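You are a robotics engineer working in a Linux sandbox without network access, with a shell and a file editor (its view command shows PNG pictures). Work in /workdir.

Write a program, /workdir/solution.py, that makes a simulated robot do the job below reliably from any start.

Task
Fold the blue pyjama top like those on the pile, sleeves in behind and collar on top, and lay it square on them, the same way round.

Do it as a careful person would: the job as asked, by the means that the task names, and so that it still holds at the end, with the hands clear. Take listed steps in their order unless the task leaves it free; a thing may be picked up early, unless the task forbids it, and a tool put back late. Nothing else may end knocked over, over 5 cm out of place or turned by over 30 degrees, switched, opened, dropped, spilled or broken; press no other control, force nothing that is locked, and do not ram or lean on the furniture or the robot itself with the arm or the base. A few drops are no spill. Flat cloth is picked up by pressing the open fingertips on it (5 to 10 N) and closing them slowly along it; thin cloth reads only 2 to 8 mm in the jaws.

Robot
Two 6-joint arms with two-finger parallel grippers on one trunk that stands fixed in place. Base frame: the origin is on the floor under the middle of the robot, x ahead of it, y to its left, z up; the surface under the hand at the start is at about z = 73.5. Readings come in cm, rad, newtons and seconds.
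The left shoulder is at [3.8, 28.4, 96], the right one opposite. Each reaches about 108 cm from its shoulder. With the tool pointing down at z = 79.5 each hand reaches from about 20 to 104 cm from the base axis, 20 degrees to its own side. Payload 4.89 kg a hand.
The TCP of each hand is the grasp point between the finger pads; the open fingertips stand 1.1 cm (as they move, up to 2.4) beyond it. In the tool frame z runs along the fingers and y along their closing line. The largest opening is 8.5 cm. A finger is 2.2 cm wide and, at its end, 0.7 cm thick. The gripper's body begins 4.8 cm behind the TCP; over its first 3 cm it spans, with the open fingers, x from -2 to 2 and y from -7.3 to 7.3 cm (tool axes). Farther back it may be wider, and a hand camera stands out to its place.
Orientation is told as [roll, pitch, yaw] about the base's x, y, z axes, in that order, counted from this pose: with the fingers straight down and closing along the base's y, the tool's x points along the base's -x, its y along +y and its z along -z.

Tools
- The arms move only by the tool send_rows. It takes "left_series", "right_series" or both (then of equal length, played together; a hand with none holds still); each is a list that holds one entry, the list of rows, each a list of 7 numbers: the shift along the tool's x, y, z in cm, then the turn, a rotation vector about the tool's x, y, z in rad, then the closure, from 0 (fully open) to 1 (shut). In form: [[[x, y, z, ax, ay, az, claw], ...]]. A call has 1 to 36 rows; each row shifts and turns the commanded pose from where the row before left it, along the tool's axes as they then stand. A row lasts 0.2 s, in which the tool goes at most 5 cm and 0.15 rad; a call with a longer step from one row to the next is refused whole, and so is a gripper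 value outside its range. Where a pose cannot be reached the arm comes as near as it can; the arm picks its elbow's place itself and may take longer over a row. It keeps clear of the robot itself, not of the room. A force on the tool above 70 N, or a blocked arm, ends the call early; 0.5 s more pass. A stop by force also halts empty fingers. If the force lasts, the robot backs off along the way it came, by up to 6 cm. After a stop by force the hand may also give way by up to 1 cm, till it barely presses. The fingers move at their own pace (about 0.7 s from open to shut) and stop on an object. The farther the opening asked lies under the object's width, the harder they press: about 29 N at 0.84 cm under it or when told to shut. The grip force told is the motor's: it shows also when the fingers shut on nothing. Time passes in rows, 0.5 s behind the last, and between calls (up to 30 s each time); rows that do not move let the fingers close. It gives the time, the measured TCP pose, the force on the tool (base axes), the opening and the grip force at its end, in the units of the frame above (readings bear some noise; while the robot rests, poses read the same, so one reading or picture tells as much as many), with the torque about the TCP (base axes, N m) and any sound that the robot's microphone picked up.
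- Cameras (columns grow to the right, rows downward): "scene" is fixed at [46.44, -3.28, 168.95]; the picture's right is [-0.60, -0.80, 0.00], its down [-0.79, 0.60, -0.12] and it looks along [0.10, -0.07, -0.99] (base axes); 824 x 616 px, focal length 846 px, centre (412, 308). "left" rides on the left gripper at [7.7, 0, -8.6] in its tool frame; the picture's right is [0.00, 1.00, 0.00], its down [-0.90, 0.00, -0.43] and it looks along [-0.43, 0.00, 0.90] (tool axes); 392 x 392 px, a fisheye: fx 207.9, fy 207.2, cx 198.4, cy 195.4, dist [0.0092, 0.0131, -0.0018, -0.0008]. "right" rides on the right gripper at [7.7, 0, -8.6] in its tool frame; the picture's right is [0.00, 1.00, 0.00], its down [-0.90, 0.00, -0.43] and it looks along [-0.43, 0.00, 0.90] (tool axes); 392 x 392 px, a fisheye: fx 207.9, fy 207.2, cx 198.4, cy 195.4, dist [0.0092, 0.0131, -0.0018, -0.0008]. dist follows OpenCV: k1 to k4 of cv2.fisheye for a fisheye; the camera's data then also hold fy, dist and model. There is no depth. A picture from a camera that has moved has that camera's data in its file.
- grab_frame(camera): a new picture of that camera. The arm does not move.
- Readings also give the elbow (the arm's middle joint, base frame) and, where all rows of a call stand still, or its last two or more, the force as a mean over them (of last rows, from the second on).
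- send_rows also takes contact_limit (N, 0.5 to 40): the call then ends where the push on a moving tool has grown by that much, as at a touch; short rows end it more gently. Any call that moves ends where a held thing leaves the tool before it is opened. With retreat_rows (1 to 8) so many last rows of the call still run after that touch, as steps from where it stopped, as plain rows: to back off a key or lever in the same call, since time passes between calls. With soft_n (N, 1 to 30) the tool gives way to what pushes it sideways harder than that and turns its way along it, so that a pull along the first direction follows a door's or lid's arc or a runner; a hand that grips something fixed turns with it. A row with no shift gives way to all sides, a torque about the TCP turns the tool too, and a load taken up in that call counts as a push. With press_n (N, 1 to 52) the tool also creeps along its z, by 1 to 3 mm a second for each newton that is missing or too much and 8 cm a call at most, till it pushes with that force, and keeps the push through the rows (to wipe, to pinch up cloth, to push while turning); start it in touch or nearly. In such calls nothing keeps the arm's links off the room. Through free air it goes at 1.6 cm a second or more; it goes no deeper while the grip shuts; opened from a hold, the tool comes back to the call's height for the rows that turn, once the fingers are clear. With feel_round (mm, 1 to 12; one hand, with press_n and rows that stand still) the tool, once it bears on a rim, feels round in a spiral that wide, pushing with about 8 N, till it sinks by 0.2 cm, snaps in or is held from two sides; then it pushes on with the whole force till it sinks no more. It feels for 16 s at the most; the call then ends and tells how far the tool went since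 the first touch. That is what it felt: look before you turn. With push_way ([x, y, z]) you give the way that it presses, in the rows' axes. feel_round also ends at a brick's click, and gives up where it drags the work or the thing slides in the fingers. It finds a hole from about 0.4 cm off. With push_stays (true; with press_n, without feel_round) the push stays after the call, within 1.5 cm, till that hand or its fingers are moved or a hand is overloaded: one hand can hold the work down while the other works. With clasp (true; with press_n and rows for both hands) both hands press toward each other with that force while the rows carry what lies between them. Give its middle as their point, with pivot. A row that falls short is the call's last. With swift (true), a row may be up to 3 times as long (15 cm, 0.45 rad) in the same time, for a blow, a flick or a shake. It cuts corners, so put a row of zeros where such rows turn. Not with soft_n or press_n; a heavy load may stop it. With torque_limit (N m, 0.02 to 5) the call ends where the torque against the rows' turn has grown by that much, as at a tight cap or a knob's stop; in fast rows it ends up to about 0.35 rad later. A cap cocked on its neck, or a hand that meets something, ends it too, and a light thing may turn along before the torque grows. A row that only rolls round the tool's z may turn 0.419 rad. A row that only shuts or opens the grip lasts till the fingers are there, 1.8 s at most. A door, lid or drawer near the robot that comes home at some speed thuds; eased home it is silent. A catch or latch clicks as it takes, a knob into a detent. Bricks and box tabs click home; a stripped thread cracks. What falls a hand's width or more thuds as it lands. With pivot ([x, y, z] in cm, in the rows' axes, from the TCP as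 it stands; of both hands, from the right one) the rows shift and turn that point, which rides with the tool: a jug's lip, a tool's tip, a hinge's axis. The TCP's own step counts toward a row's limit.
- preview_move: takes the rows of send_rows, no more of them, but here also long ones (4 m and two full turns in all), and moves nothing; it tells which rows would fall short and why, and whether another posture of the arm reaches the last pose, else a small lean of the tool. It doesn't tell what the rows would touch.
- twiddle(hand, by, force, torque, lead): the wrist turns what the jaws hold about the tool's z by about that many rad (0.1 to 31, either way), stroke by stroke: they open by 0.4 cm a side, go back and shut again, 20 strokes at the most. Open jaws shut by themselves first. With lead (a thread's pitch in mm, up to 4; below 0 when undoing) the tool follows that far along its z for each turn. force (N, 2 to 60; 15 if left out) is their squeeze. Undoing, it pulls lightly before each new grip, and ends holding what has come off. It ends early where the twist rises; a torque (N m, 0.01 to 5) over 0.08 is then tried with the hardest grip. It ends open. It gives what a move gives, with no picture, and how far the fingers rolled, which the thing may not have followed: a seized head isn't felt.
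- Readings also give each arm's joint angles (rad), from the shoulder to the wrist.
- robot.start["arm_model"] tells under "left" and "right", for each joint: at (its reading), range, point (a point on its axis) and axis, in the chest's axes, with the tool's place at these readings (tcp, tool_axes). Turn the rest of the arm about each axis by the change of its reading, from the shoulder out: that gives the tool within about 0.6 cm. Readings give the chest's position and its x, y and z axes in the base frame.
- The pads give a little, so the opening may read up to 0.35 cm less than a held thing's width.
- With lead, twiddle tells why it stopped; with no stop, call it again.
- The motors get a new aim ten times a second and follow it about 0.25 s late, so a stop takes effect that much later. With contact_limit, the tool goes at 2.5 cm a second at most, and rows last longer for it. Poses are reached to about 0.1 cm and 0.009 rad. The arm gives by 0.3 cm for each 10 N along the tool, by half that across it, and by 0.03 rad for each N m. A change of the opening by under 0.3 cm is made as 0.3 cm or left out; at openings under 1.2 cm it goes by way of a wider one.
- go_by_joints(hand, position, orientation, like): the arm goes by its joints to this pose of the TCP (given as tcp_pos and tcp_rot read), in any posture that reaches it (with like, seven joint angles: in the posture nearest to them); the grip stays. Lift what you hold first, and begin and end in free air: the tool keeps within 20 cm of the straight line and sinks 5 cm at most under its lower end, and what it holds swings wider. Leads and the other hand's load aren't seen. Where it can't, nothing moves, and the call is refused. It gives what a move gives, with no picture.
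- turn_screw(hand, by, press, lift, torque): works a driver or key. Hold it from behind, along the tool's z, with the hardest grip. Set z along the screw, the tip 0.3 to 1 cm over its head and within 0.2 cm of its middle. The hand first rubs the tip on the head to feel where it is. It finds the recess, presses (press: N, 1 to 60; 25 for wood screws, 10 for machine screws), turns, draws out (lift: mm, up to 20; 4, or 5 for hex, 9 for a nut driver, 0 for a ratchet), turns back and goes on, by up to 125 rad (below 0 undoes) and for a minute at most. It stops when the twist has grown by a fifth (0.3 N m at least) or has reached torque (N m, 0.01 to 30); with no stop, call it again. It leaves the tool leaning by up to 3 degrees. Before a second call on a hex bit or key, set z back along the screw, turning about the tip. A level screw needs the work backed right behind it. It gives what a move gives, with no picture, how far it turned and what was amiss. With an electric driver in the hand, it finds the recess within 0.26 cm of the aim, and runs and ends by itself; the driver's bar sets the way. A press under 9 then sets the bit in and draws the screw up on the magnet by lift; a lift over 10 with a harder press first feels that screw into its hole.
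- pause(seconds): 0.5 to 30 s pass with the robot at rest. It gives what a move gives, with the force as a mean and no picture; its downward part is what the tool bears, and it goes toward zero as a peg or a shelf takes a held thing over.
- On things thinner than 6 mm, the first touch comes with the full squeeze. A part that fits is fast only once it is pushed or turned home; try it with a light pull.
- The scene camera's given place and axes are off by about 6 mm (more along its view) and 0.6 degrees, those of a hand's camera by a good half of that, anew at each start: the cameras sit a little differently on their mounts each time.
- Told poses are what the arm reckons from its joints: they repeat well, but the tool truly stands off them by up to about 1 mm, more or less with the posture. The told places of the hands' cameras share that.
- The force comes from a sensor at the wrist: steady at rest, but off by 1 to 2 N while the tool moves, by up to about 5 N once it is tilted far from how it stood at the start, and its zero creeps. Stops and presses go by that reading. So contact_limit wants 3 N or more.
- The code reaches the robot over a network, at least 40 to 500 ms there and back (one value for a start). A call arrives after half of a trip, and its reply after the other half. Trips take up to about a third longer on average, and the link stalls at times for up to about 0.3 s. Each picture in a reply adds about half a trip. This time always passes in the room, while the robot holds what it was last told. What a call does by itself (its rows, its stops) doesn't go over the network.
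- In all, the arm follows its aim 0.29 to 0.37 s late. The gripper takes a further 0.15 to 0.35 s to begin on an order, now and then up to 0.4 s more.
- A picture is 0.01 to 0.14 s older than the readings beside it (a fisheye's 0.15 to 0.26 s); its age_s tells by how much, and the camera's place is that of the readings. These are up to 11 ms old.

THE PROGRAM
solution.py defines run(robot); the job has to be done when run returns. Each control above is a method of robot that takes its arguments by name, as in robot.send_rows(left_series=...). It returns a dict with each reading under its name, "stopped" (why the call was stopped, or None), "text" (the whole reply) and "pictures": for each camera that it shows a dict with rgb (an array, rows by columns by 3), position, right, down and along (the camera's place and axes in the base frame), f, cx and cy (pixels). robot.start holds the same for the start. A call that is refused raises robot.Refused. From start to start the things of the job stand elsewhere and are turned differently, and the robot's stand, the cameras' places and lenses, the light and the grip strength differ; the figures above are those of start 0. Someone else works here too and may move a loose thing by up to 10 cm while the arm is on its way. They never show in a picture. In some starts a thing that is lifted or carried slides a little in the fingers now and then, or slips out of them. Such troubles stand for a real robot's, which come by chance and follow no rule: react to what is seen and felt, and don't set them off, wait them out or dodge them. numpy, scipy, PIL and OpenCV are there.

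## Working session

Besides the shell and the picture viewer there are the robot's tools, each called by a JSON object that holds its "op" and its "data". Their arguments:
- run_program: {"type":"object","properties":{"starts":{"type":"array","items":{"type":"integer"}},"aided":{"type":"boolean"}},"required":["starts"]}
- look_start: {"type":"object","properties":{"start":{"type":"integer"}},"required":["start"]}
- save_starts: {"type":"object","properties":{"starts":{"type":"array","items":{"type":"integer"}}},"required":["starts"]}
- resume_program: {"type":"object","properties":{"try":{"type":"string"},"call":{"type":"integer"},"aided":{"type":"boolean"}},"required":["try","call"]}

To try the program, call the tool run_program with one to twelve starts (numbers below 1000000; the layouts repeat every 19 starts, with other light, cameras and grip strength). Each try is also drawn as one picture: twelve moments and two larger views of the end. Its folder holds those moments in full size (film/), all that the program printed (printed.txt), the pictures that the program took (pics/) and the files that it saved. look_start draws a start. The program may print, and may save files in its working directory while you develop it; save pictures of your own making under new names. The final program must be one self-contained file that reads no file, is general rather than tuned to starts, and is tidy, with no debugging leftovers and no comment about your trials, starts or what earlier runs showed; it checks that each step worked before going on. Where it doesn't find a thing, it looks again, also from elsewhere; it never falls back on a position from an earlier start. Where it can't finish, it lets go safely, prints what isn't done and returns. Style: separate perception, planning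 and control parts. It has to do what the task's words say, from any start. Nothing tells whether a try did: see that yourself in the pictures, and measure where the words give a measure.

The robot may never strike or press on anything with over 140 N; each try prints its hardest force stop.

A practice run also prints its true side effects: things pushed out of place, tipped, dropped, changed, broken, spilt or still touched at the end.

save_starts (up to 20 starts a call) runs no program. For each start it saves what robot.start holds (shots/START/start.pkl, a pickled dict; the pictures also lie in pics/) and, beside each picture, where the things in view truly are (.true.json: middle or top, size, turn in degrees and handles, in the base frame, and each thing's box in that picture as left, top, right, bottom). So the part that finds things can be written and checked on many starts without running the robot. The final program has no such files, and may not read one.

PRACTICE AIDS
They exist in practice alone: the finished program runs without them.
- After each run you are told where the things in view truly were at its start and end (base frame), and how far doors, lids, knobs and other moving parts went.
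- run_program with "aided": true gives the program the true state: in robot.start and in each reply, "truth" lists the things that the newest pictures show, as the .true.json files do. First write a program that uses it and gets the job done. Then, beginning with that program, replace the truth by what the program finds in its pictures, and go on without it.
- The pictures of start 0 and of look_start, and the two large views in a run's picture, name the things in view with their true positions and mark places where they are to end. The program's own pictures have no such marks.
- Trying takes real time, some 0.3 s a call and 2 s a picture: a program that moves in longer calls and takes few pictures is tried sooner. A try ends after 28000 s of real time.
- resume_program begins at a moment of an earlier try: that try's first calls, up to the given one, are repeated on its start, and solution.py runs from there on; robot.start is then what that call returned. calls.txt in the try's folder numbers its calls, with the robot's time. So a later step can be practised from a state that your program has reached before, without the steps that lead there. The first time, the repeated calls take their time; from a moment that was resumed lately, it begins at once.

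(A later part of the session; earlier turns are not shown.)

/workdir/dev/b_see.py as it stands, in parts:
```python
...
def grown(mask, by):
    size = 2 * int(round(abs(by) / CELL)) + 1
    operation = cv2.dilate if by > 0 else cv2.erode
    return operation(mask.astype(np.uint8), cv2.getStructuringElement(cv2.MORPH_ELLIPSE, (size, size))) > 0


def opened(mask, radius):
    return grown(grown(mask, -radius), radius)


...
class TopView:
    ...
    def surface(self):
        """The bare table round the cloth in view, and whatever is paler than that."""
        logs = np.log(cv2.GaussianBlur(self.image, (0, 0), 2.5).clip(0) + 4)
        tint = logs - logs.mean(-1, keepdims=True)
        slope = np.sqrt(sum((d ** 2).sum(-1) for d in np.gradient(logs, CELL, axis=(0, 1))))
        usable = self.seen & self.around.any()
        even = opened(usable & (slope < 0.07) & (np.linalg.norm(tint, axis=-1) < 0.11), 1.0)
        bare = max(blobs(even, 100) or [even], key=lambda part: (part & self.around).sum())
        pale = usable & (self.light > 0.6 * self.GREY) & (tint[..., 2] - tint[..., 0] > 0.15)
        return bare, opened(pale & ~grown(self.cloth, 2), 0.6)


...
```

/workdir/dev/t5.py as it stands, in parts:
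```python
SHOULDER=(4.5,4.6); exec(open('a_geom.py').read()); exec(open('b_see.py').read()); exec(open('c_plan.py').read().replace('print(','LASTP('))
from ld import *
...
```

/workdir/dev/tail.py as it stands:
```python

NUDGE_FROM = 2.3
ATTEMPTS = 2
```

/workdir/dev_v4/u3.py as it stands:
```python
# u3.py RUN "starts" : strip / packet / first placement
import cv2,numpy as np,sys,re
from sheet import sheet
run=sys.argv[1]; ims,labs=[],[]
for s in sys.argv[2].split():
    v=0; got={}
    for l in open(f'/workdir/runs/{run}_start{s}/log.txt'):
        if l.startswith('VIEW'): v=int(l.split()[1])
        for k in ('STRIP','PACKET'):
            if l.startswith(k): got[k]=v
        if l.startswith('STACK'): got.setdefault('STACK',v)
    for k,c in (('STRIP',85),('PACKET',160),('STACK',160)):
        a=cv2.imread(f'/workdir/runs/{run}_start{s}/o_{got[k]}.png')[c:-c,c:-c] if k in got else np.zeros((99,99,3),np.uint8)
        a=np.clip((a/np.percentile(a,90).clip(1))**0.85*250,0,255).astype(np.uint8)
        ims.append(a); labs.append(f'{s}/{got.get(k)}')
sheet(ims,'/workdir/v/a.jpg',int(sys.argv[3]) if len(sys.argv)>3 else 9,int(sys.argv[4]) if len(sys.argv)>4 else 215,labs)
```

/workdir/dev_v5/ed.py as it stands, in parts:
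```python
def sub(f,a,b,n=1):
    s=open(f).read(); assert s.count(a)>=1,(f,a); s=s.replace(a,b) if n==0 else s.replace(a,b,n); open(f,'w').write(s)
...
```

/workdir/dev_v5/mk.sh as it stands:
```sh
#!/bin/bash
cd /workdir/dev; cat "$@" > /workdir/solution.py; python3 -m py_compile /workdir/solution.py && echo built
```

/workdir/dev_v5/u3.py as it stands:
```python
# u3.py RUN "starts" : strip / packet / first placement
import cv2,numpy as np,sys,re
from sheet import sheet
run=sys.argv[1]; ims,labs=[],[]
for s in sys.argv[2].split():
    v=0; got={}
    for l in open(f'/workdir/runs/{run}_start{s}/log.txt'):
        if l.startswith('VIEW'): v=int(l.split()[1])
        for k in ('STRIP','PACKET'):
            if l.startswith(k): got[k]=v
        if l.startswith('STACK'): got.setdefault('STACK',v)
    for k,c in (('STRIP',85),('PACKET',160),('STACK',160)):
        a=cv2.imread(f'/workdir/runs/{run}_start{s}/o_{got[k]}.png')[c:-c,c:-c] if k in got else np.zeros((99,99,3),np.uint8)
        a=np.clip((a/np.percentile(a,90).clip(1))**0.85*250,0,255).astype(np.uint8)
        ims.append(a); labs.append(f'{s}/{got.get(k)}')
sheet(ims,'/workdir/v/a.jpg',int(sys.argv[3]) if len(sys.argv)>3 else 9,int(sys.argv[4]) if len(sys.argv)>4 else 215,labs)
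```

```bash
cd /workdir/dev; grep -v "^  mv" /tmp/sm_start70/log.txt | head -24 | cut -c1-150; cat > /tmp/e5.py <<'EOF'
from ed import *
sub('b_see.py','''        pale = usable & (self.light > 0.6 * self.GREY) & (tint[..., 2] - tint[..., 0] > 0.15)
        return bare, opened(pale & ~grown(self.cloth, 2), 0.6)
''','''        paleness = (tint[..., 2] - tint[..., 0]) * (usable & (self.light > 0.6 * self.GREY) & ~grown(self.cloth, 2))
        return bare, ndimage.binary_propagation(opened(paleness > 0.16, 1.0), mask=opened(paleness > 0.1, 0.6))
''')
EOF
PYTHONPATH=. python3 /tmp/e5.py; ./mk.sh a_geom.py devhead.py b_see.py c_plan.py d_ctl.py e_job.py tail.py; python3 w5.py | cut -c1-75
```

```text
MOUNT 4 [-0.01  0.1  -0.02 -0.14 -0.45  0.06  0.7 ] 77.10
PILE [ 50.79 -60.85] 1.4 22.7 x 18.5 top 77.9 []
SITE [ 28.6 -12. ] 0.0 table [28.6 97.8 22.8] [(array([ 70.59, -13.13]), array([96.71, 21.5 ]))]
VIEW 1 area 266 [ 51.39 -14.59] []
PLAN twists 1 cost 0.42
VIEW 2 area 876 [ 54.17 -27.06] []
FLAT [ 39.79 -26.71] 0.03 L 28.0 w 30.8 flat 0.513 marks 2 [25.56 20.85] [ 23.56 -25.32]
PLAN twists 1 cost 1.03
VIEW 3 area 1346 [ 49.07 -27.13] []
FLAT [ 28.46 -27.3 ] -0.01 L 42.2 w 31.6 flat 0.941 marks 0 [30.61 22.48] [ 34.84 -18.1 ]
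PLAN twists 1 cost 0.03
VIEW 4 area 1339 [ 48.39 -16.8 ] []
FLAT [ 28.   -16.32] -0.04 L 41.2 w 31.1 flat 0.933 marks 0 [31.26 22.86] [ 33.45 -19.08]
PLAN twists 1 cost 0.30
VIEW 5 area 1343 [ 48.71 -26.9 ] []
FLAT [ 28.3  -26.91] -0.02 L 41.4 w 31.0 flat 0.941 marks 0 [30.02 23.53] [ 34.68 -18.18]
PLAN twists 1 cost 0.03
VIEW 6 area 1357 [ 48.75 -16.63] []
FLAT [ 28.   -16.63] -0.01 L 41.4 w 31.1 flat 0.939 marks 0 [30.61 23.48] [ 27.38 -21.95]
PLAN twists 1 cost 0.03
VIEW 7 area 1060 [ 48.48 -12.67] []
PLAN twists 1 cost 0.57
VIEW 8 area 747 [ 47.77 -17.35] []
PLAN twists 1 cost 0.57
built
22 tab -0.4 -1.2 -1.2 tub [-0.  -0.6  0.   0.9] pile [-0.2  0.1] -0.6 22.7 
27 tab 0.0 -0.4 -1.2 tub [-0.1 -0.5  0.9  1. ] pile [ 0.3 -0.3] -0.1 22.7 x
28 tab 0.0 -0.6 -1.8 tub [-0.1 -0.8  0.4  0.2] pile [ 0.  -0.1] 0.6 22.7 x 
29 tab 1.0 -0.6 -1.2 tub [-0.1 -0.2 -0.1  0.4] pile [0.1 0. ] 0.3 22.6 x 18
30 tab -0.2 -0.4 -1.2 tub [ 0.1 -0.5  0.9  1. ] pile [ 0.3 -0.3] 0.0 23.0 x
31 tab -0.4 -0.6 -1.4 tub [-0.4 -0.8  0.9  1. ] pile [ 0. -0.] -0.6 22.8 x 
33 tab 0.4 -0.6 -1.0 tub [-0.3 -0.7  0.5  1. ] pile [-0. -0.] -0.4 22.6 x 1
34 tab -0.2 -0.8 -1.4 tub [-0.  -0.8  0.6  0.8] pile [-0.1 -0. ] 0.0 22.8 x
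35 tab 0.0 -1.2 -1.2 tub [-0.4 -0.8  0.2  1.1] pile [-0.1  0.2] 0.1 22.6 x 
36 tab 0.4 -0.6 -0.8 tub [ 0.4 -0.1  0.8  1.4] pile [0.1 0. ] -0.4 22.6 x 1
37 tab -0.2 -0.8 -1.0 tub [ 0.  -0.2  0.3  1. ] pile [-0.2  0.2] -1.1 22.8 
38 tab -0.4 -0.4 -1.4 tub [ 0.1 -0.1  1.1  1. ] pile [-0.   0.1] 0.3 22.7 x
42 tab 0.0 -0.8 -1.2 tub [-0.1 -0.4  0.3  0.6] pile [0.1 0.3] 0.0 22.8 x 18
45 tab 0.2 0.2 -1.4 tub [ 0.1 -0.1  1.1  0.2] pile [0.  0.1] 0.3 22.6 x 18.
47 tab 0.8 -0.4 -1.2 tub [ 0.3 -0.5 -0.   0.3] pile [-0. -0.] 0.4 22.9 x 18
48 tab -0.4 -1.4 -1.4 tub [-0.5 -0.4 -0.   0.8] pile [-0.1  0.1] 0.6 22.7 x
52 tab 1.0 0.2 -1.4 tub [ 0.7 -0.6  0.8  0.3] pile [0.1 0. ] -0.5 22.7 x 18
53 tab 0.0 -0.6 -1.4 tub [-0.1 -0.5  0.8  0.9] pile [-0.1  0. ] 0.1 22.7 x 
54 tab 0.2 -0.4 -1.0 tub [-0.2 -0.6  0.7  1.1] pile [-0.1  0.2] 0.3 22.7 x 
57 tab 0.2 -0.6 -1.4 tub [-0.3 -0.3  1.   1.1] pile [-0.1  0.2] 0.5 22.7 x 
58 tab -0.4 0.4 -1.6 tub [ 0.1 -0.3  1.2  0.2] pile [ 0. -0.] 0.6 22.6 x 18
69 tab 0.2 -0.6 -1.2 tub [ 0.2 -0.6  1.   1.2] pile [-0.1  0.1] -0.5 22.8 x
74 tab -0.4 1.0 -1.8 tub [ 0.  -0.1  2.   0.5] pile [-0.  0.] -0.4 22.7 x 1
75 tab -0.4 -0.2 -1.0 tub [-0.1 -0.1  1.2  0.9] pile [-0.1  0.3] -0.8 22.9 
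```

{"op": "run_program", "data": {"starts": [76,78,79,81,82,83,84,87,89,52,91,94], "aided": true}}

```text
start 76: the program ran to its end; ended at 317 s after 123 calls; force stops 0; side effects: none; picture: runs/022_start76/film.png
truly, at the start (base frame, cm): blue pyjama top middle [66.6, -9.2, 77.0], its own corners (two of the hem, then the upper outer ends) [[67.8, -13.7, 73.8], [67.9, -9.5, 73.6], [73.1, -3.6, 73.6], [56.7, -12.7, 73.6]], the middle of its top edge [64.4, -4.1, 74.1], 21% lying open; folded pyjama top middle [72.1, -53.6, 76.6], turned -80.0 degrees; folded pyjama top middle [72.0, -52.6, 74.5], turned -82.0 degrees
truly, at the end (base frame, cm): blue pyjama top middle [71.9, -55.2, 78.9], its own corners (two of the hem, then the upper outer ends) [[78.7, -47.4, 78.5], [78.3, -57.9, 79.1], [73.5, -52.8, 78.7], [75.4, -58.7, 78.9]], the middle of its top edge [83.2, -53.5, 77.8], 30% lying open

start 78: the program ran to its end; ended at 344 s after 144 calls; force stops 0; side effects: none; picture: runs/022_start78/film.png
truly, at the start (base frame, cm): blue pyjama top middle [49.9, -2.9, 77.0], its own corners (two of the hem, then the upper outer ends) [[51.0, -7.4, 73.8], [51.2, -3.2, 73.6], [56.5, 2.6, 73.6], [40.0, -6.2, 73.6]], the middle of its top edge [47.8, 2.2, 74.1], 21% lying open; folded pyjama top middle [49.4, -60.1, 76.6], turned -67.0 degrees; folded pyjama top middle [49.1, -59.9, 74.5], turned -69.0 degrees; cover of the grey paperback book middle [83.0, 47.0, 106.9], turned to -0.0 degrees (shut 0.0, open 180.0); front half of the grey paperback book middle [83.0, 47.0, 106.4], turned to -0.0 degrees (shut 0.0, open 180.0); grey paperback book middle [83.0, 47.0, 105.5], turned -84.0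 degrees; laundry tub middle [83.7, 14.0, 75.7], turned -86.0 degrees
truly, at the end (base frame, cm): blue pyjama top middle [48.8, -60.8, 79.0], its own corners (two of the hem, then the upper outer ends) [[53.9, -53.1, 78.9], [56.4, -60.6, 78.3], [49.7, -61.4, 79.2], [54.2, -62.4, 79.8]], the middle of its top edge [59.8, -57.1, 77.8], 30% lying open; folded pyjama top middle [49.4, -60.1, 76.6], turned -67.0 degrees
truly, parts that move: cover of the grey paperback book turns from 0 (shut) to 180 (open) degrees: -0 at the start, -0 to -0 on the way, -0 at the end; front half of the grey paperback book turns from 0 (shut) to 180 (open) degrees: -0 at the start, -0 to -0 on the way, -0 at the end

start 79: the program ran to its end; ended at 303 s after 123 calls; force stops 0; side effects: none; picture: runs/022_start79/film.png
truly, at the start (base frame, cm): blue pyjama top middle [51.9, -14.5, 77.0], its own corners (two of the hem, then the upper outer ends) [[54.2, -18.4, 73.8], [53.2, -14.4, 73.6], [56.6, -7.3, 73.6], [43.3, -20.4, 73.6]], the middle of its top edge [48.4, -10.2, 74.1], 21% lying open; folded pyjama top middle [50.8, -60.9, 76.6], turned -88.0 degrees; grey paperback book middle [83.0, 37.0, 105.5], turned -84.0 degrees; front half of the grey paperback book middle [83.0, 37.0, 106.4], turned to -0.0 degrees (shut 0.0, open 180.0); cover of the grey paperback book middle [83.0, 37.0, 106.9], turned to -0.0 degrees (shut 0.0, open 180.0); laundry tub middle [83.7, 4.0, 75.7], turned -86.0 degrees; folded pyjama top middle [50.7, -60.6, 74.5], turned -91.0 degrees
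truly, at the end (base frame, cm): blue pyjama top middle [50.4, -61.1, 79.0], its own corners (two of the hem, then the upper outer ends) [[60.0, -54.2, 78.6], [58.8, -65.5, 78.6], [52.8, -57.7, 78.8], [52.5, -63.8, 79.4]], the middle of its top edge [61.3, -61.7, 78.1], 28% lying open; folded pyjama top middle [50.1, -61.4, 76.6], turned -90.0 degrees
truly, parts that move: front half of the grey paperback book turns from 0 (shut) to 180 (open) degrees: -0 at the start, -0 to -0 on the way, -0 at the end; cover of the grey paperback book turns from 0 (shut) to 180 (open) degrees: -0 at the start, -0 to -0 on the way, -0 at the end

start 81: the program ran to its end; ended at 361 s after 153 calls; force stops 0; side effects: none; picture: runs/022_start81/film.png
truly, at the start (base frame, cm): blue pyjama top middle [54.9, -13.7, 77.0], its own corners (two of the hem, then the upper outer ends) [[53.8, -18.2, 73.8], [55.9, -14.6, 73.6], [63.3, -11.9, 73.6], [44.6, -11.9, 73.6]], the middle of its top edge [55.4, -8.2, 74.2], 21% lying open; folded pyjama top middle [53.1, -62.0, 76.6], turned -87.0 degrees; folded pyjama top middle [53.0, -61.6, 74.5], turned -90.0 degrees; laundry tub middle [88.7, 9.0, 75.7], turned -86.0 degrees
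truly, at the end (base frame, cm): blue pyjama top middle [52.3, -61.9, 78.9], its own corners (two of the hem, then the upper outer ends) [[61.8, -55.5, 79.1], [62.2, -65.5, 78.6], [56.2, -58.8, 78.7], [54.4, -63.2, 78.5]], the middle of its top edge [62.6, -62.4, 78.4], 28% lying open

start 82: the program ran to its end; ended at 262 s after 113 calls; force stops 0; side effects: none; picture: runs/022_start82/film.png
truly, at the start (base frame, cm): blue pyjama top middle [39.0, -4.5, 77.0], its own corners (two of the hem, then the upper outer ends) [[39.7, -9.1, 73.8], [40.2, -5.0, 73.6], [46.0, 0.3, 73.6], [28.8, -6.9, 73.6]], the middle of its top edge [37.3, 0.7, 74.2], 21% lying open; laundry tub middle [73.7, 14.0, 75.7], turned -86.0 degrees; grey paperback book middle [73.0, 47.0, 105.5], turned -84.0 degrees; front half of the grey paperback book middle [73.0, 47.0, 106.4], turned to -0.0 degrees (shut 0.0, open 180.0); cover of the grey paperback book middle [73.0, 47.0, 106.9], turned to -0.0 degrees (shut 0.0, open 180.0)
truly, at the end (base frame, cm): blue pyjama top middle [38.7, -67.2, 78.8], its own corners (two of the hem, then the upper outer ends) [[47.5, -62.4, 78.6], [45.9, -71.7, 78.8], [44.3, -66.3, 78.3], [40.5, -68.8, 79.5]], the middle of its top edge [49.5, -65.4, 77.8], 30% lying open; cover of the grey paperback book middle [73.0, 47.0, 106.9], turned to -0.0 degrees (shut 0.0, open 180.0); front half of the grey paperback book middle [73.0, 47.0, 106.4], turned to -0.0 degrees (shut 0.0, open 180.0); grey paperback book middle [73.0, 47.0, 105.5], turned -84.0 degrees
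truly, parts that move: front half of the grey paperback book turns from 0 (shut) to 180 (open) degrees: -0 at the start, -0 to -0 on the way, -0 at the end; cover of the grey paperback book turns from 0 (shut) to 180 (open) degrees: -0 at the start, -0 to -0 on the way, -0 at the end

start 83: the program ran to its end; ended at 254 s after 102 calls; force stops 0; side effects: none; picture: runs/022_start83/film.png
truly, at the start (base frame, cm): blue pyjama top middle [56.4, -27.3, 77.0], its own corners (two of the hem, then the upper outer ends) [[56.7, -31.9, 73.8], [57.6, -27.8, 73.6], [63.7, -22.9, 73.6], [46.0, -28.9, 73.6]], the middle of its top edge [55.1, -21.9, 74.1], 21% lying open; folded pyjama top middle [53.9, -78.8, 76.6], turned -84.0 degrees; folded pyjama top middle [53.9, -78.1, 74.5], turned -87.0 degrees; laundry tub middle [83.7, -6.0, 75.7], turned -86.0 degrees; grey paperback book middle [83.0, 27.0, 105.5], turned -84.0 degrees; front half of the grey paperback book middle [83.0, 27.0, 106.4], turned to -0.0 degrees (shut 0.0, open 180.0); cover of the grey paperback book middle [83.0, 27.0, 106.9], turned to -0.0 degrees (shut 0.0, open 180.0)
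truly, at the end (base frame, cm): blue pyjama top middle [52.3, -79.0, 78.9], its own corners (two of the hem, then the upper outer ends) [[54.3, -69.6, 79.7], [58.2, -82.6, 78.6], [56.0, -79.2, 78.1], [56.2, -81.8, 79.5]], the middle of its top edge [64.3, -76.5, 77.8], 31% lying open
truly, parts that move: front half of the grey paperback book turns from 0 (shut) to 180 (open) degrees: -0 at the start, -0 to -0 on the way, -0 at the end; cover of the grey paperback book turns from 0 (shut) to 180 (open) degrees: -0 at the start, -0 to -0 on the way, -0 at the end

start 84: the program ran to its end; ended at 252 s after 104 calls; force stops 0; side effects: none; picture: runs/022_start84/film.png
truly, at the start (base frame, cm): blue pyjama top middle [57.6, -18.6, 77.0], its own corners (two of the hem, then the upper outer ends) [[58.4, -23.2, 73.8], [58.8, -19.1, 73.6], [64.6, -13.7, 73.6], [47.4, -21.1, 73.6]], the middle of its top edge [55.9, -13.4, 74.1], 20% lying open; folded pyjama top middle [54.3, -74.3, 76.6], turned -122.0 degrees; folded pyjama top middle [54.1, -73.5, 74.5], turned -125.0 degrees; grey paperback book middle [88.0, 32.0, 105.5], turned -84.0 degrees; front half of the grey paperback book middle [88.0, 32.0, 106.4], turned to -0.0 degrees (shut 0.0, open 180.0); laundry tub middle [88.7, -1.0, 75.7], turned -86.0 degrees
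truly, at the end (base frame, cm): blue pyjama top middle [53.4, -74.1, 78.9], its own corners (two of the hem, then the upper outer ends) [[61.9, -66.6, 78.2], [53.1, -81.0, 79.6], [59.6, -72.9, 78.7], [54.3, -75.1, 78.9]], the middle of its top edge [63.5, -79.7, 77.8], 30% lying open
truly, parts that move: front half of the grey paperback book turns from 0 (shut) to 180 (open) degrees: -0 at the start, -0 to -0 on the way, -0 at the end; cover of the grey paperback book turns from 0 (shut) to 180 (open) degrees: -0 at the start, -0 to -0 on the way, -0 at the end

start 87: the program ran to its end; ended at 324 s after 144 calls; force stops 0; side effects: none; picture: runs/022_start87/film.png
truly, at the start (base frame, cm): blue pyjama top middle [53.5, -12.6, 77.0], its own corners (two of the hem, then the upper outer ends) [[55.3, -16.9, 73.8], [54.8, -12.7, 73.6], [59.3, -6.2, 73.6], [44.1, -17.2, 73.6]], the middle of its top edge [50.8, -7.8, 74.1], 21% lying open
truly, at the end (base frame, cm): blue pyjama top middle [62.6, -69.2, 79.0], its own corners (two of the hem, then the upper outer ends) [[70.6, -64.5, 78.5], [69.5, -72.0, 78.4], [63.9, -72.0, 78.6], [63.6, -61.3, 78.8]], the middle of its top edge [74.1, -68.2, 77.8], 29% lying open

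start 89: the program ran to its end; ended at 347 s after 142 calls; force stops 0; side effects: none; picture: runs/022_start89/film.png
truly, at the start (base frame, cm): blue pyjama top middle [51.6, -5.0, 77.0], its own corners (two of the hem, then the upper outer ends) [[53.4, -9.2, 73.8], [52.9, -5.1, 73.6], [57.2, 1.5, 73.6], [42.2, -9.7, 73.6]], the middle of its top edge [48.7, -0.2, 74.2], 20% lying open; grey paperback book middle [83.0, 47.0, 105.5], turned -84.0 degrees; front half of the grey paperback book middle [83.0, 47.0, 106.4], turned to -0.0 degrees (shut 0.0, open 180.0); cover of the grey paperback book middle [83.0, 47.0, 106.9], turned to -0.0 degrees (shut 0.0, open 180.0); laundry tub middle [83.7, 14.0, 75.7], turned -86.0 degrees; folded pyjama top middle [50.5, -65.3, 76.6], turned -94.0 degrees; folded pyjama top middle [50.4, -65.3, 74.5], turned -96.0 degrees
truly, at the end (base frame, cm): blue pyjama top middle [50.2, -66.1, 78.9], its own corners (two of the hem, then the upper outer ends) [[59.6, -60.5, 78.5], [57.1, -70.3, 78.8], [51.2, -67.4, 78.1], [53.8, -69.5, 79.5]], the middle of its top edge [61.5, -67.3, 77.8], 30% lying open
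truly, parts that move: front half of the grey paperback book turns from 0 (shut) to 180 (open) degrees: -0 at the start, -0 to -0 on the way, -0 at the end; cover of the grey paperback book turns from 0 (shut) to 180 (open) degrees: -0 at the start, -0 to -0 on the way, -0 at the end

start 52: the program ran to its end; ended at 324 s after 123 calls; force stops 0; side effects: none; picture: runs/022_start52/film.png
truly, at the start (base frame, cm): blue pyjama top middle [39.5, -2.9, 77.0], its own corners (two of the hem, then the upper outer ends) [[41.8, -6.9, 73.8], [40.8, -2.8, 73.6], [44.2, 4.3, 73.6], [30.9, -8.8, 73.6]], the middle of its top edge [36.0, 1.4, 74.2], 20% lying open; laundry tub middle [73.7, 14.0, 75.7], turned -86.0 degrees; folded pyjama top middle [41.6, -55.1, 76.6], turned -69.0 degrees; folded pyjama top middle [41.3, -54.7, 74.5], turned -72.0 degrees; grey paperback book middle [73.0, 47.0, 105.5], turned -84.0 degrees; front half of the grey paperback book middle [73.0, 47.0, 106.4], turned to -0.0 degrees (shut 0.0, open 180.0); cover of the grey paperback book middle [73.0, 47.0, 106.9], turned to -0.0 degrees (shut 0.0, open 180.0)
truly, at the end (base frame, cm): blue pyjama top middle [41.1, -55.3, 78.9], its own corners (two of the hem, then the upper outer ends) [[46.8, -47.7, 78.5], [50.1, -54.9, 78.6], [41.8, -56.3, 78.2], [44.2, -56.0, 79.6]], the middle of its top edge [51.7, -51.8, 77.8], 29% lying open; cover of the grey paperback book middle [73.0, 47.0, 106.9], turned to -0.0 degrees (shut 0.0, open 180.0); front half of the grey paperback book middle [73.0, 47.0, 106.4], turned to -0.0 degrees (shut 0.0, open 180.0); grey paperback book middle [73.0, 47.0, 105.5], turned -84.0 degrees; folded pyjama top middle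 [41.4, -55.2, 76.6], turned -70.0 degrees; folded pyjama top middle [41.3, -54.7, 74.5], turned -72.0 degrees
truly, parts that move: front half of the grey paperback book turns from 0 (shut) to 180 (open) degrees: -0 at the start, -0 to -0 on the way, -0 at the end; cover of the grey paperback book turns from 0 (shut) to 180 (open) degrees: -0 at the start, -0 to -0 on the way, -0 at the end

start 91: the program ran to its end; ended at 277 s after 102 calls; force stops 0; side effects: none; picture: runs/022_start91/film.png
truly, at the start (base frame, cm): blue pyjama top middle [64.7, -24.5, 77.0], its own corners (two of the hem, then the upper outer ends) [[66.6, -28.7, 73.8], [66.0, -24.6, 73.6], [70.0, -17.9, 73.6], [55.5, -29.7, 73.6]], the middle of its top edge [61.6, -19.9, 74.1], 20% lying open; folded pyjama top middle [65.5, -72.1, 76.6], turned -105.0 degrees; folded pyjama top middle [65.3, -71.9, 74.5], turned -107.0 degrees
truly, at the end (base frame, cm): blue pyjama top middle [64.2, -72.6, 78.9], its own corners (two of the hem, then the upper outer ends) [[70.1, -62.7, 78.5], [69.1, -78.6, 78.7], [65.5, -75.1, 78.6], [65.8, -76.5, 79.4]], the middle of its top edge [75.7, -74.7, 77.8], 31% lying open
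truly, parts that move: front half of the grey paperback book turns from 0 (shut) to 180 (open) degrees: -0 at the start, -0 to -0 on the way, -0 at the end; cover of the grey paperback book turns from 0 (shut) to 180 (open) degrees: -0 at the start, -0 to -0 on the way, -0 at the end

start 94: the program ran to its end; ended at 263 s after 106 calls; force stops 0; side effects: none; picture: runs/022_start94/film.png
truly, at the start (base frame, cm): blue pyjama top middle [60.8, -42.9, 77.0], its own corners (two of the hem, then the upper outer ends) [[60.8, -47.6, 73.8], [62.0, -43.6, 73.6], [68.5, -39.2, 73.6], [50.4, -43.7, 73.6]], the middle of its top edge [60.0, -37.5, 74.1], 21% lying open; grey paperback book middle [93.0, 17.0, 105.5], turned -84.0 degrees; front half of the grey paperback book middle [93.0, 17.0, 106.4], turned to -0.0 degrees (shut 0.0, open 180.0); cover of the grey paperback book middle [93.0, 17.0, 106.9], turned to -0.0 degrees (shut 0.0, open 180.0)
truly, at the end (base frame, cm): blue pyjama top middle [68.8, -94.4, 78.8], its own corners (two of the hem, then the upper outer ends) [[74.9, -89.6, 78.5], [75.6, -99.6, 78.6], [71.6, -91.4, 78.3], [72.6, -95.8, 78.8]], the middle of its top edge [80.8, -92.8, 77.8], 32% lying open
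truly, parts that move: front half of the grey paperback book turns from 0 (shut) to 180 (open) degrees: -0 at the start, -0 to -0 on the way, -0 at the end; cover of the grey paperback book turns from 0 (shut) to 180 (open) degrees: -0 at the start, -0 to -0 on the way, -0 at the end
```

```bash
cd /workdir/dev; FIRST=1 python3 tr.py 022; python3 tr.py 022 | grep -v "n 1$"; for s in 76 78 79 81 82 83 84 87 89 52 91 94; do echo == $s $(grep -E "^(INSET|Try|Start|Not)" ../runs/022_start$s/log.txt); grep -E "^(STACK|PACKET)" ../runs/022_start$s/log.txt | cut -c1-170; done; python3 u3.py 022 "76 78 79 81 82 83 84 87 89 52 91 94"; cp /workdir/v/a.jpg /workdir/v/b.jpg; python3 w2.py 022 "76 78 79 81 82 83 84 87 89 52 91 94"
```

```text
022  52 turn  -0.2 log  -2.0 size 20.1 x 18.3 pk 22.5 x 18.5 mid [-0.2  0.4] edges [1.1 0.3] [-0.6  1.1] corner 3.6 neck [10.8 -0.3] top 81.4 pile [-0.4 -0.1] n 1
022  76 turn  -1.6 log  -2.4 size 21.9 x 18.1 pk 22.9 x 19.0 mid [ 0.3 -0.1] edges [0.7 0.2] [-0.3 -0.1] corner 1.6 neck [11.1 -0.6] top 80.9 pile [-0.1 -0.2] n 1
022  78 turn  -2.7 log  -1.9 size 19.6 x 18.1 pk 23.3 x 18.3 mid [-0.1 -0.5] edges [ 0.9 -0.9] [-1.3 -0.4] corner 1.9 neck [10.8 -1.3] top 81.4 pile [ 0.1 -0.2] n 1
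022  79 turn  -2.2 log  -4.4 size 20.4 x 18.2 pk 22.4 x 19.4 mid [0.4 0.1] edges [ 1.8 -0.2] [-0.6 -0.0] corner 2.0 neck [11.2 -0.3] top 81.3 pile [-0.8 -0.6] n 1
022  81 turn  -8.0 log  -7.9 size 19.7 x 16.9 pk 22.2 x 18.3 mid [ 0.5 -0.5] edges [ 2.1 -1.9] [-1.2  0.2] corner 3.2 neck [11.5 -2.2] top 81.5 pile [-0.9 -0.2] n 2
022  82 turn  -0.3 log  -5.8 size 20.6 x 19.8 pk 23.3 x 20.1 mid [ 0.1 -0.7] edges [ 1.1 -0.9] [-1.2  0.1] corner 1.8 neck [11.0 -0.1] top 81.0 pile [-0.0  0.1] n 2
022  83 turn   2.6 log   2.0 size 21.4 x 19.1 pk 23.7 x 19.2 mid [-0.9  0.1] edges [-0.6 -0.5] [-0.9  0.6] corner 2.6 neck [10.6  1.2] top 81.2 pile [ 0.0 -0.1] n 1
022  84 turn   0.6 log  -1.5 size 21.7 x 18.7 pk 22.7 x 19.6 mid [-0.5  0.0] edges [ 0.6 -0.0] [-0.6  0.1] corner 2.4 neck [10.7  0.3] top 81.1 pile [-0.1  0.1] n 1
022  87 turn   2.0 log  -1.1 size 20.7 x 17.5 pk 23.2 x 18.6 mid [-0.2  0.1] edges [0.5 0.0] [-0.8  0.8] corner 2.2 neck [10.9  0.9] top 81.3 pile [-0.1 -0.0] n 1
022  89 turn  -2.4 log  -3.3 size 20.6 x 17.2 pk 22.6 x 19.2 mid [-0.1 -0.8] edges [ 1.1 -0.9] [-1.2 -0.6] corner 2.0 neck [11.1 -1.2] top 80.9 pile [-0.0 -0.1] n 1
022  91 turn   0.5 log  -0.2 size 21.9 x 18.2 pk 23.0 x 19.0 mid [-0.5 -0.6] edges [-0.2 -0.4] [-0.4 -0.7] corner 2.3 neck [10.5  0.1] top 80.9 pile [-0.0  0.1] n 1
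022  94 turn  -0.9 log  -3.9 size 22.0 x 20.0 pk 23.8 x 20.0 mid [-0.5  0.1] edges [-0.4 -0.4] [-1.3  1.1] corner 1.5 neck [10.8 -0.4] top 81.0 pile [ 0.1 -0.2] n 1
022  81 turn  -2.5 log  -2.1 size 19.5 x 16.8 pk 22.2 x 18.3 mid [-0.3  0.4] edges [1.7 0.2] [-1.7  1.4] corner 3.3 neck [10.2 -0.3] top 81.6 pile [-0.9 -0.2] n 2
022  82 turn   4.2 log  -3.0 size 20.4 x 18.7 pk 23.3 x 20.1 mid [-0.7  0.0] edges [ 0.8 -0.4] [-1.7  0.1] corner 2.9 neck [9.7 1.3] top 81.0 pile [-0.0  0.1] n 2
== 76 INSET 0.5 drawn 6.7
PACKET [64.4  -9.53] 3.11 L 22.9 w 19.0 marks [10.85 -0.06] []
STACK union [-11.09 -10.29] [12.   10.18] ('miss 2.1', array([ 0.47, -1.6 ]), 'turn -2.4') over 0.8
== 78 INSET 0.0 drawn 2.5
PACKET [ 53.87 -19.27] -3.04 L 23.3 w 18.3 marks [10.91  0.04] []
STACK union [-11.55 -10.29] [11.45  9.72] ('miss 1.7', array([ 0.01, -1.35]), 'turn -1.9') over 0.9
== 79 INSET 0.0 drawn 2.9
PACKET [ 53.22 -25.11] -3.06 L 22.4 w 19.4 marks [ 9.79 -0.13] []
STACK union [-11.35 -10.34] [11.18  9.94] ('miss 2.5', array([ 0.33, -1.59]), 'turn -4.4') over 1.1
== 81 INSET 0.0 drawn 5.8
PACKET [ 58.57 -20.38] 3.14 L 22.2 w 18.3 marks [ 9.63 -0.02] []
STACK union [-11.37 -11.39] [11.38  9.11] ('miss 4.0', array([ 0.56, -2.36]), 'turn -7.9') over 2.1
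STACK union [-11.45 -10.38] [10.49 10.2 ] ('miss 1.4', array([-1.01, -0.27]), 'turn -2.1') over 1.1
== 82 INSET 0.0 drawn 11.2
PACKET [ 50.95 -18.14] 3.07 L 23.3 w 20.1 marks [10.55  0.03] []
STACK union [-11.06 -11.12] [11.99  9.5 ] ('miss 3.3', array([ 0.61, -2.11]), 'turn -5.8') over 1.8
STACK union [-11.77 -10.62] [10.63 10.25] ('miss 1.3', array([-0.77, -0.36]), 'turn -3.0') over 1.3
== 83 INSET 0.0 drawn 7.9
PACKET [ 53.63 -17.97] 3.08 L 23.7 w 19.2 marks [11.31  0.32] []
STACK union [-12.42 -10.6 ] [11.64 10.6 ] ('miss 1.4', array([-0.4, -1. ]), 'turn 2.0') over 1.2
== 84 INSET 0.0 drawn 8.6
PACKET [ 58.33 -19.76] 3.10 L 22.7 w 19.6 marks [10.4  -0.21] []
STACK union [-11.23 -10.56] [11.66 10.4 ] ('miss 1.7', array([ 0.17, -1.36]), 'turn -1.5') over 1.2
== 87 INSET 0.0 drawn 5.4
PACKET [ 59.31 -20.17] -3.12 L 23.2 w 18.6 marks [10.62  0.43] []
STACK union [-11.08 -10.2 ] [11.66 10.51] ('miss 1.5', array([ 0.09, -1.3 ]), 'turn -1.1') over 1.3
== 89 INSET 0.0 drawn 2.6
PACKET [ 54.02 -18.08] -3.01 L 22.6 w 19.2 marks [10.18  0.29] []
STACK union [-11.01 -10.82] [11.64  9.63] ('miss 2.6', array([ 0.43, -1.91]), 'turn -3.3') over 1.5
== 52 INSET 0.0 drawn 8.5
PACKET [ 51.07 -16.47] -3.10 L 22.5 w 18.5 marks [ 9.68 -0.14] []
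STACK union [-10.91 -10.31] [11.33 10.24] ('miss 1.8', array([ 0.45, -1.43]), 'turn -2.0') over 1.0
== 91 INSET 0.0 drawn 8.7
PACKET [ 63.79 -15.92] 3.13 L 23.0 w 19.0 marks [10.68 -0.3 ] []
STACK union [-11.55 -10.78] [11.74 10.31] ('miss 1.5', array([ 0.01, -1.42]), 'turn -0.2') over 1.4
== 94 INSET 0.0 drawn 9.4
PACKET [ 62.82 -22.52] -3.13 L 23.8 w 20.0 marks [11.26 -0.12] []
STACK union [-11.97 -10.98] [11.72 10.08] ('miss 2.5', array([ 0.55, -1.64]), 'turn -3.9') over 1.5
```

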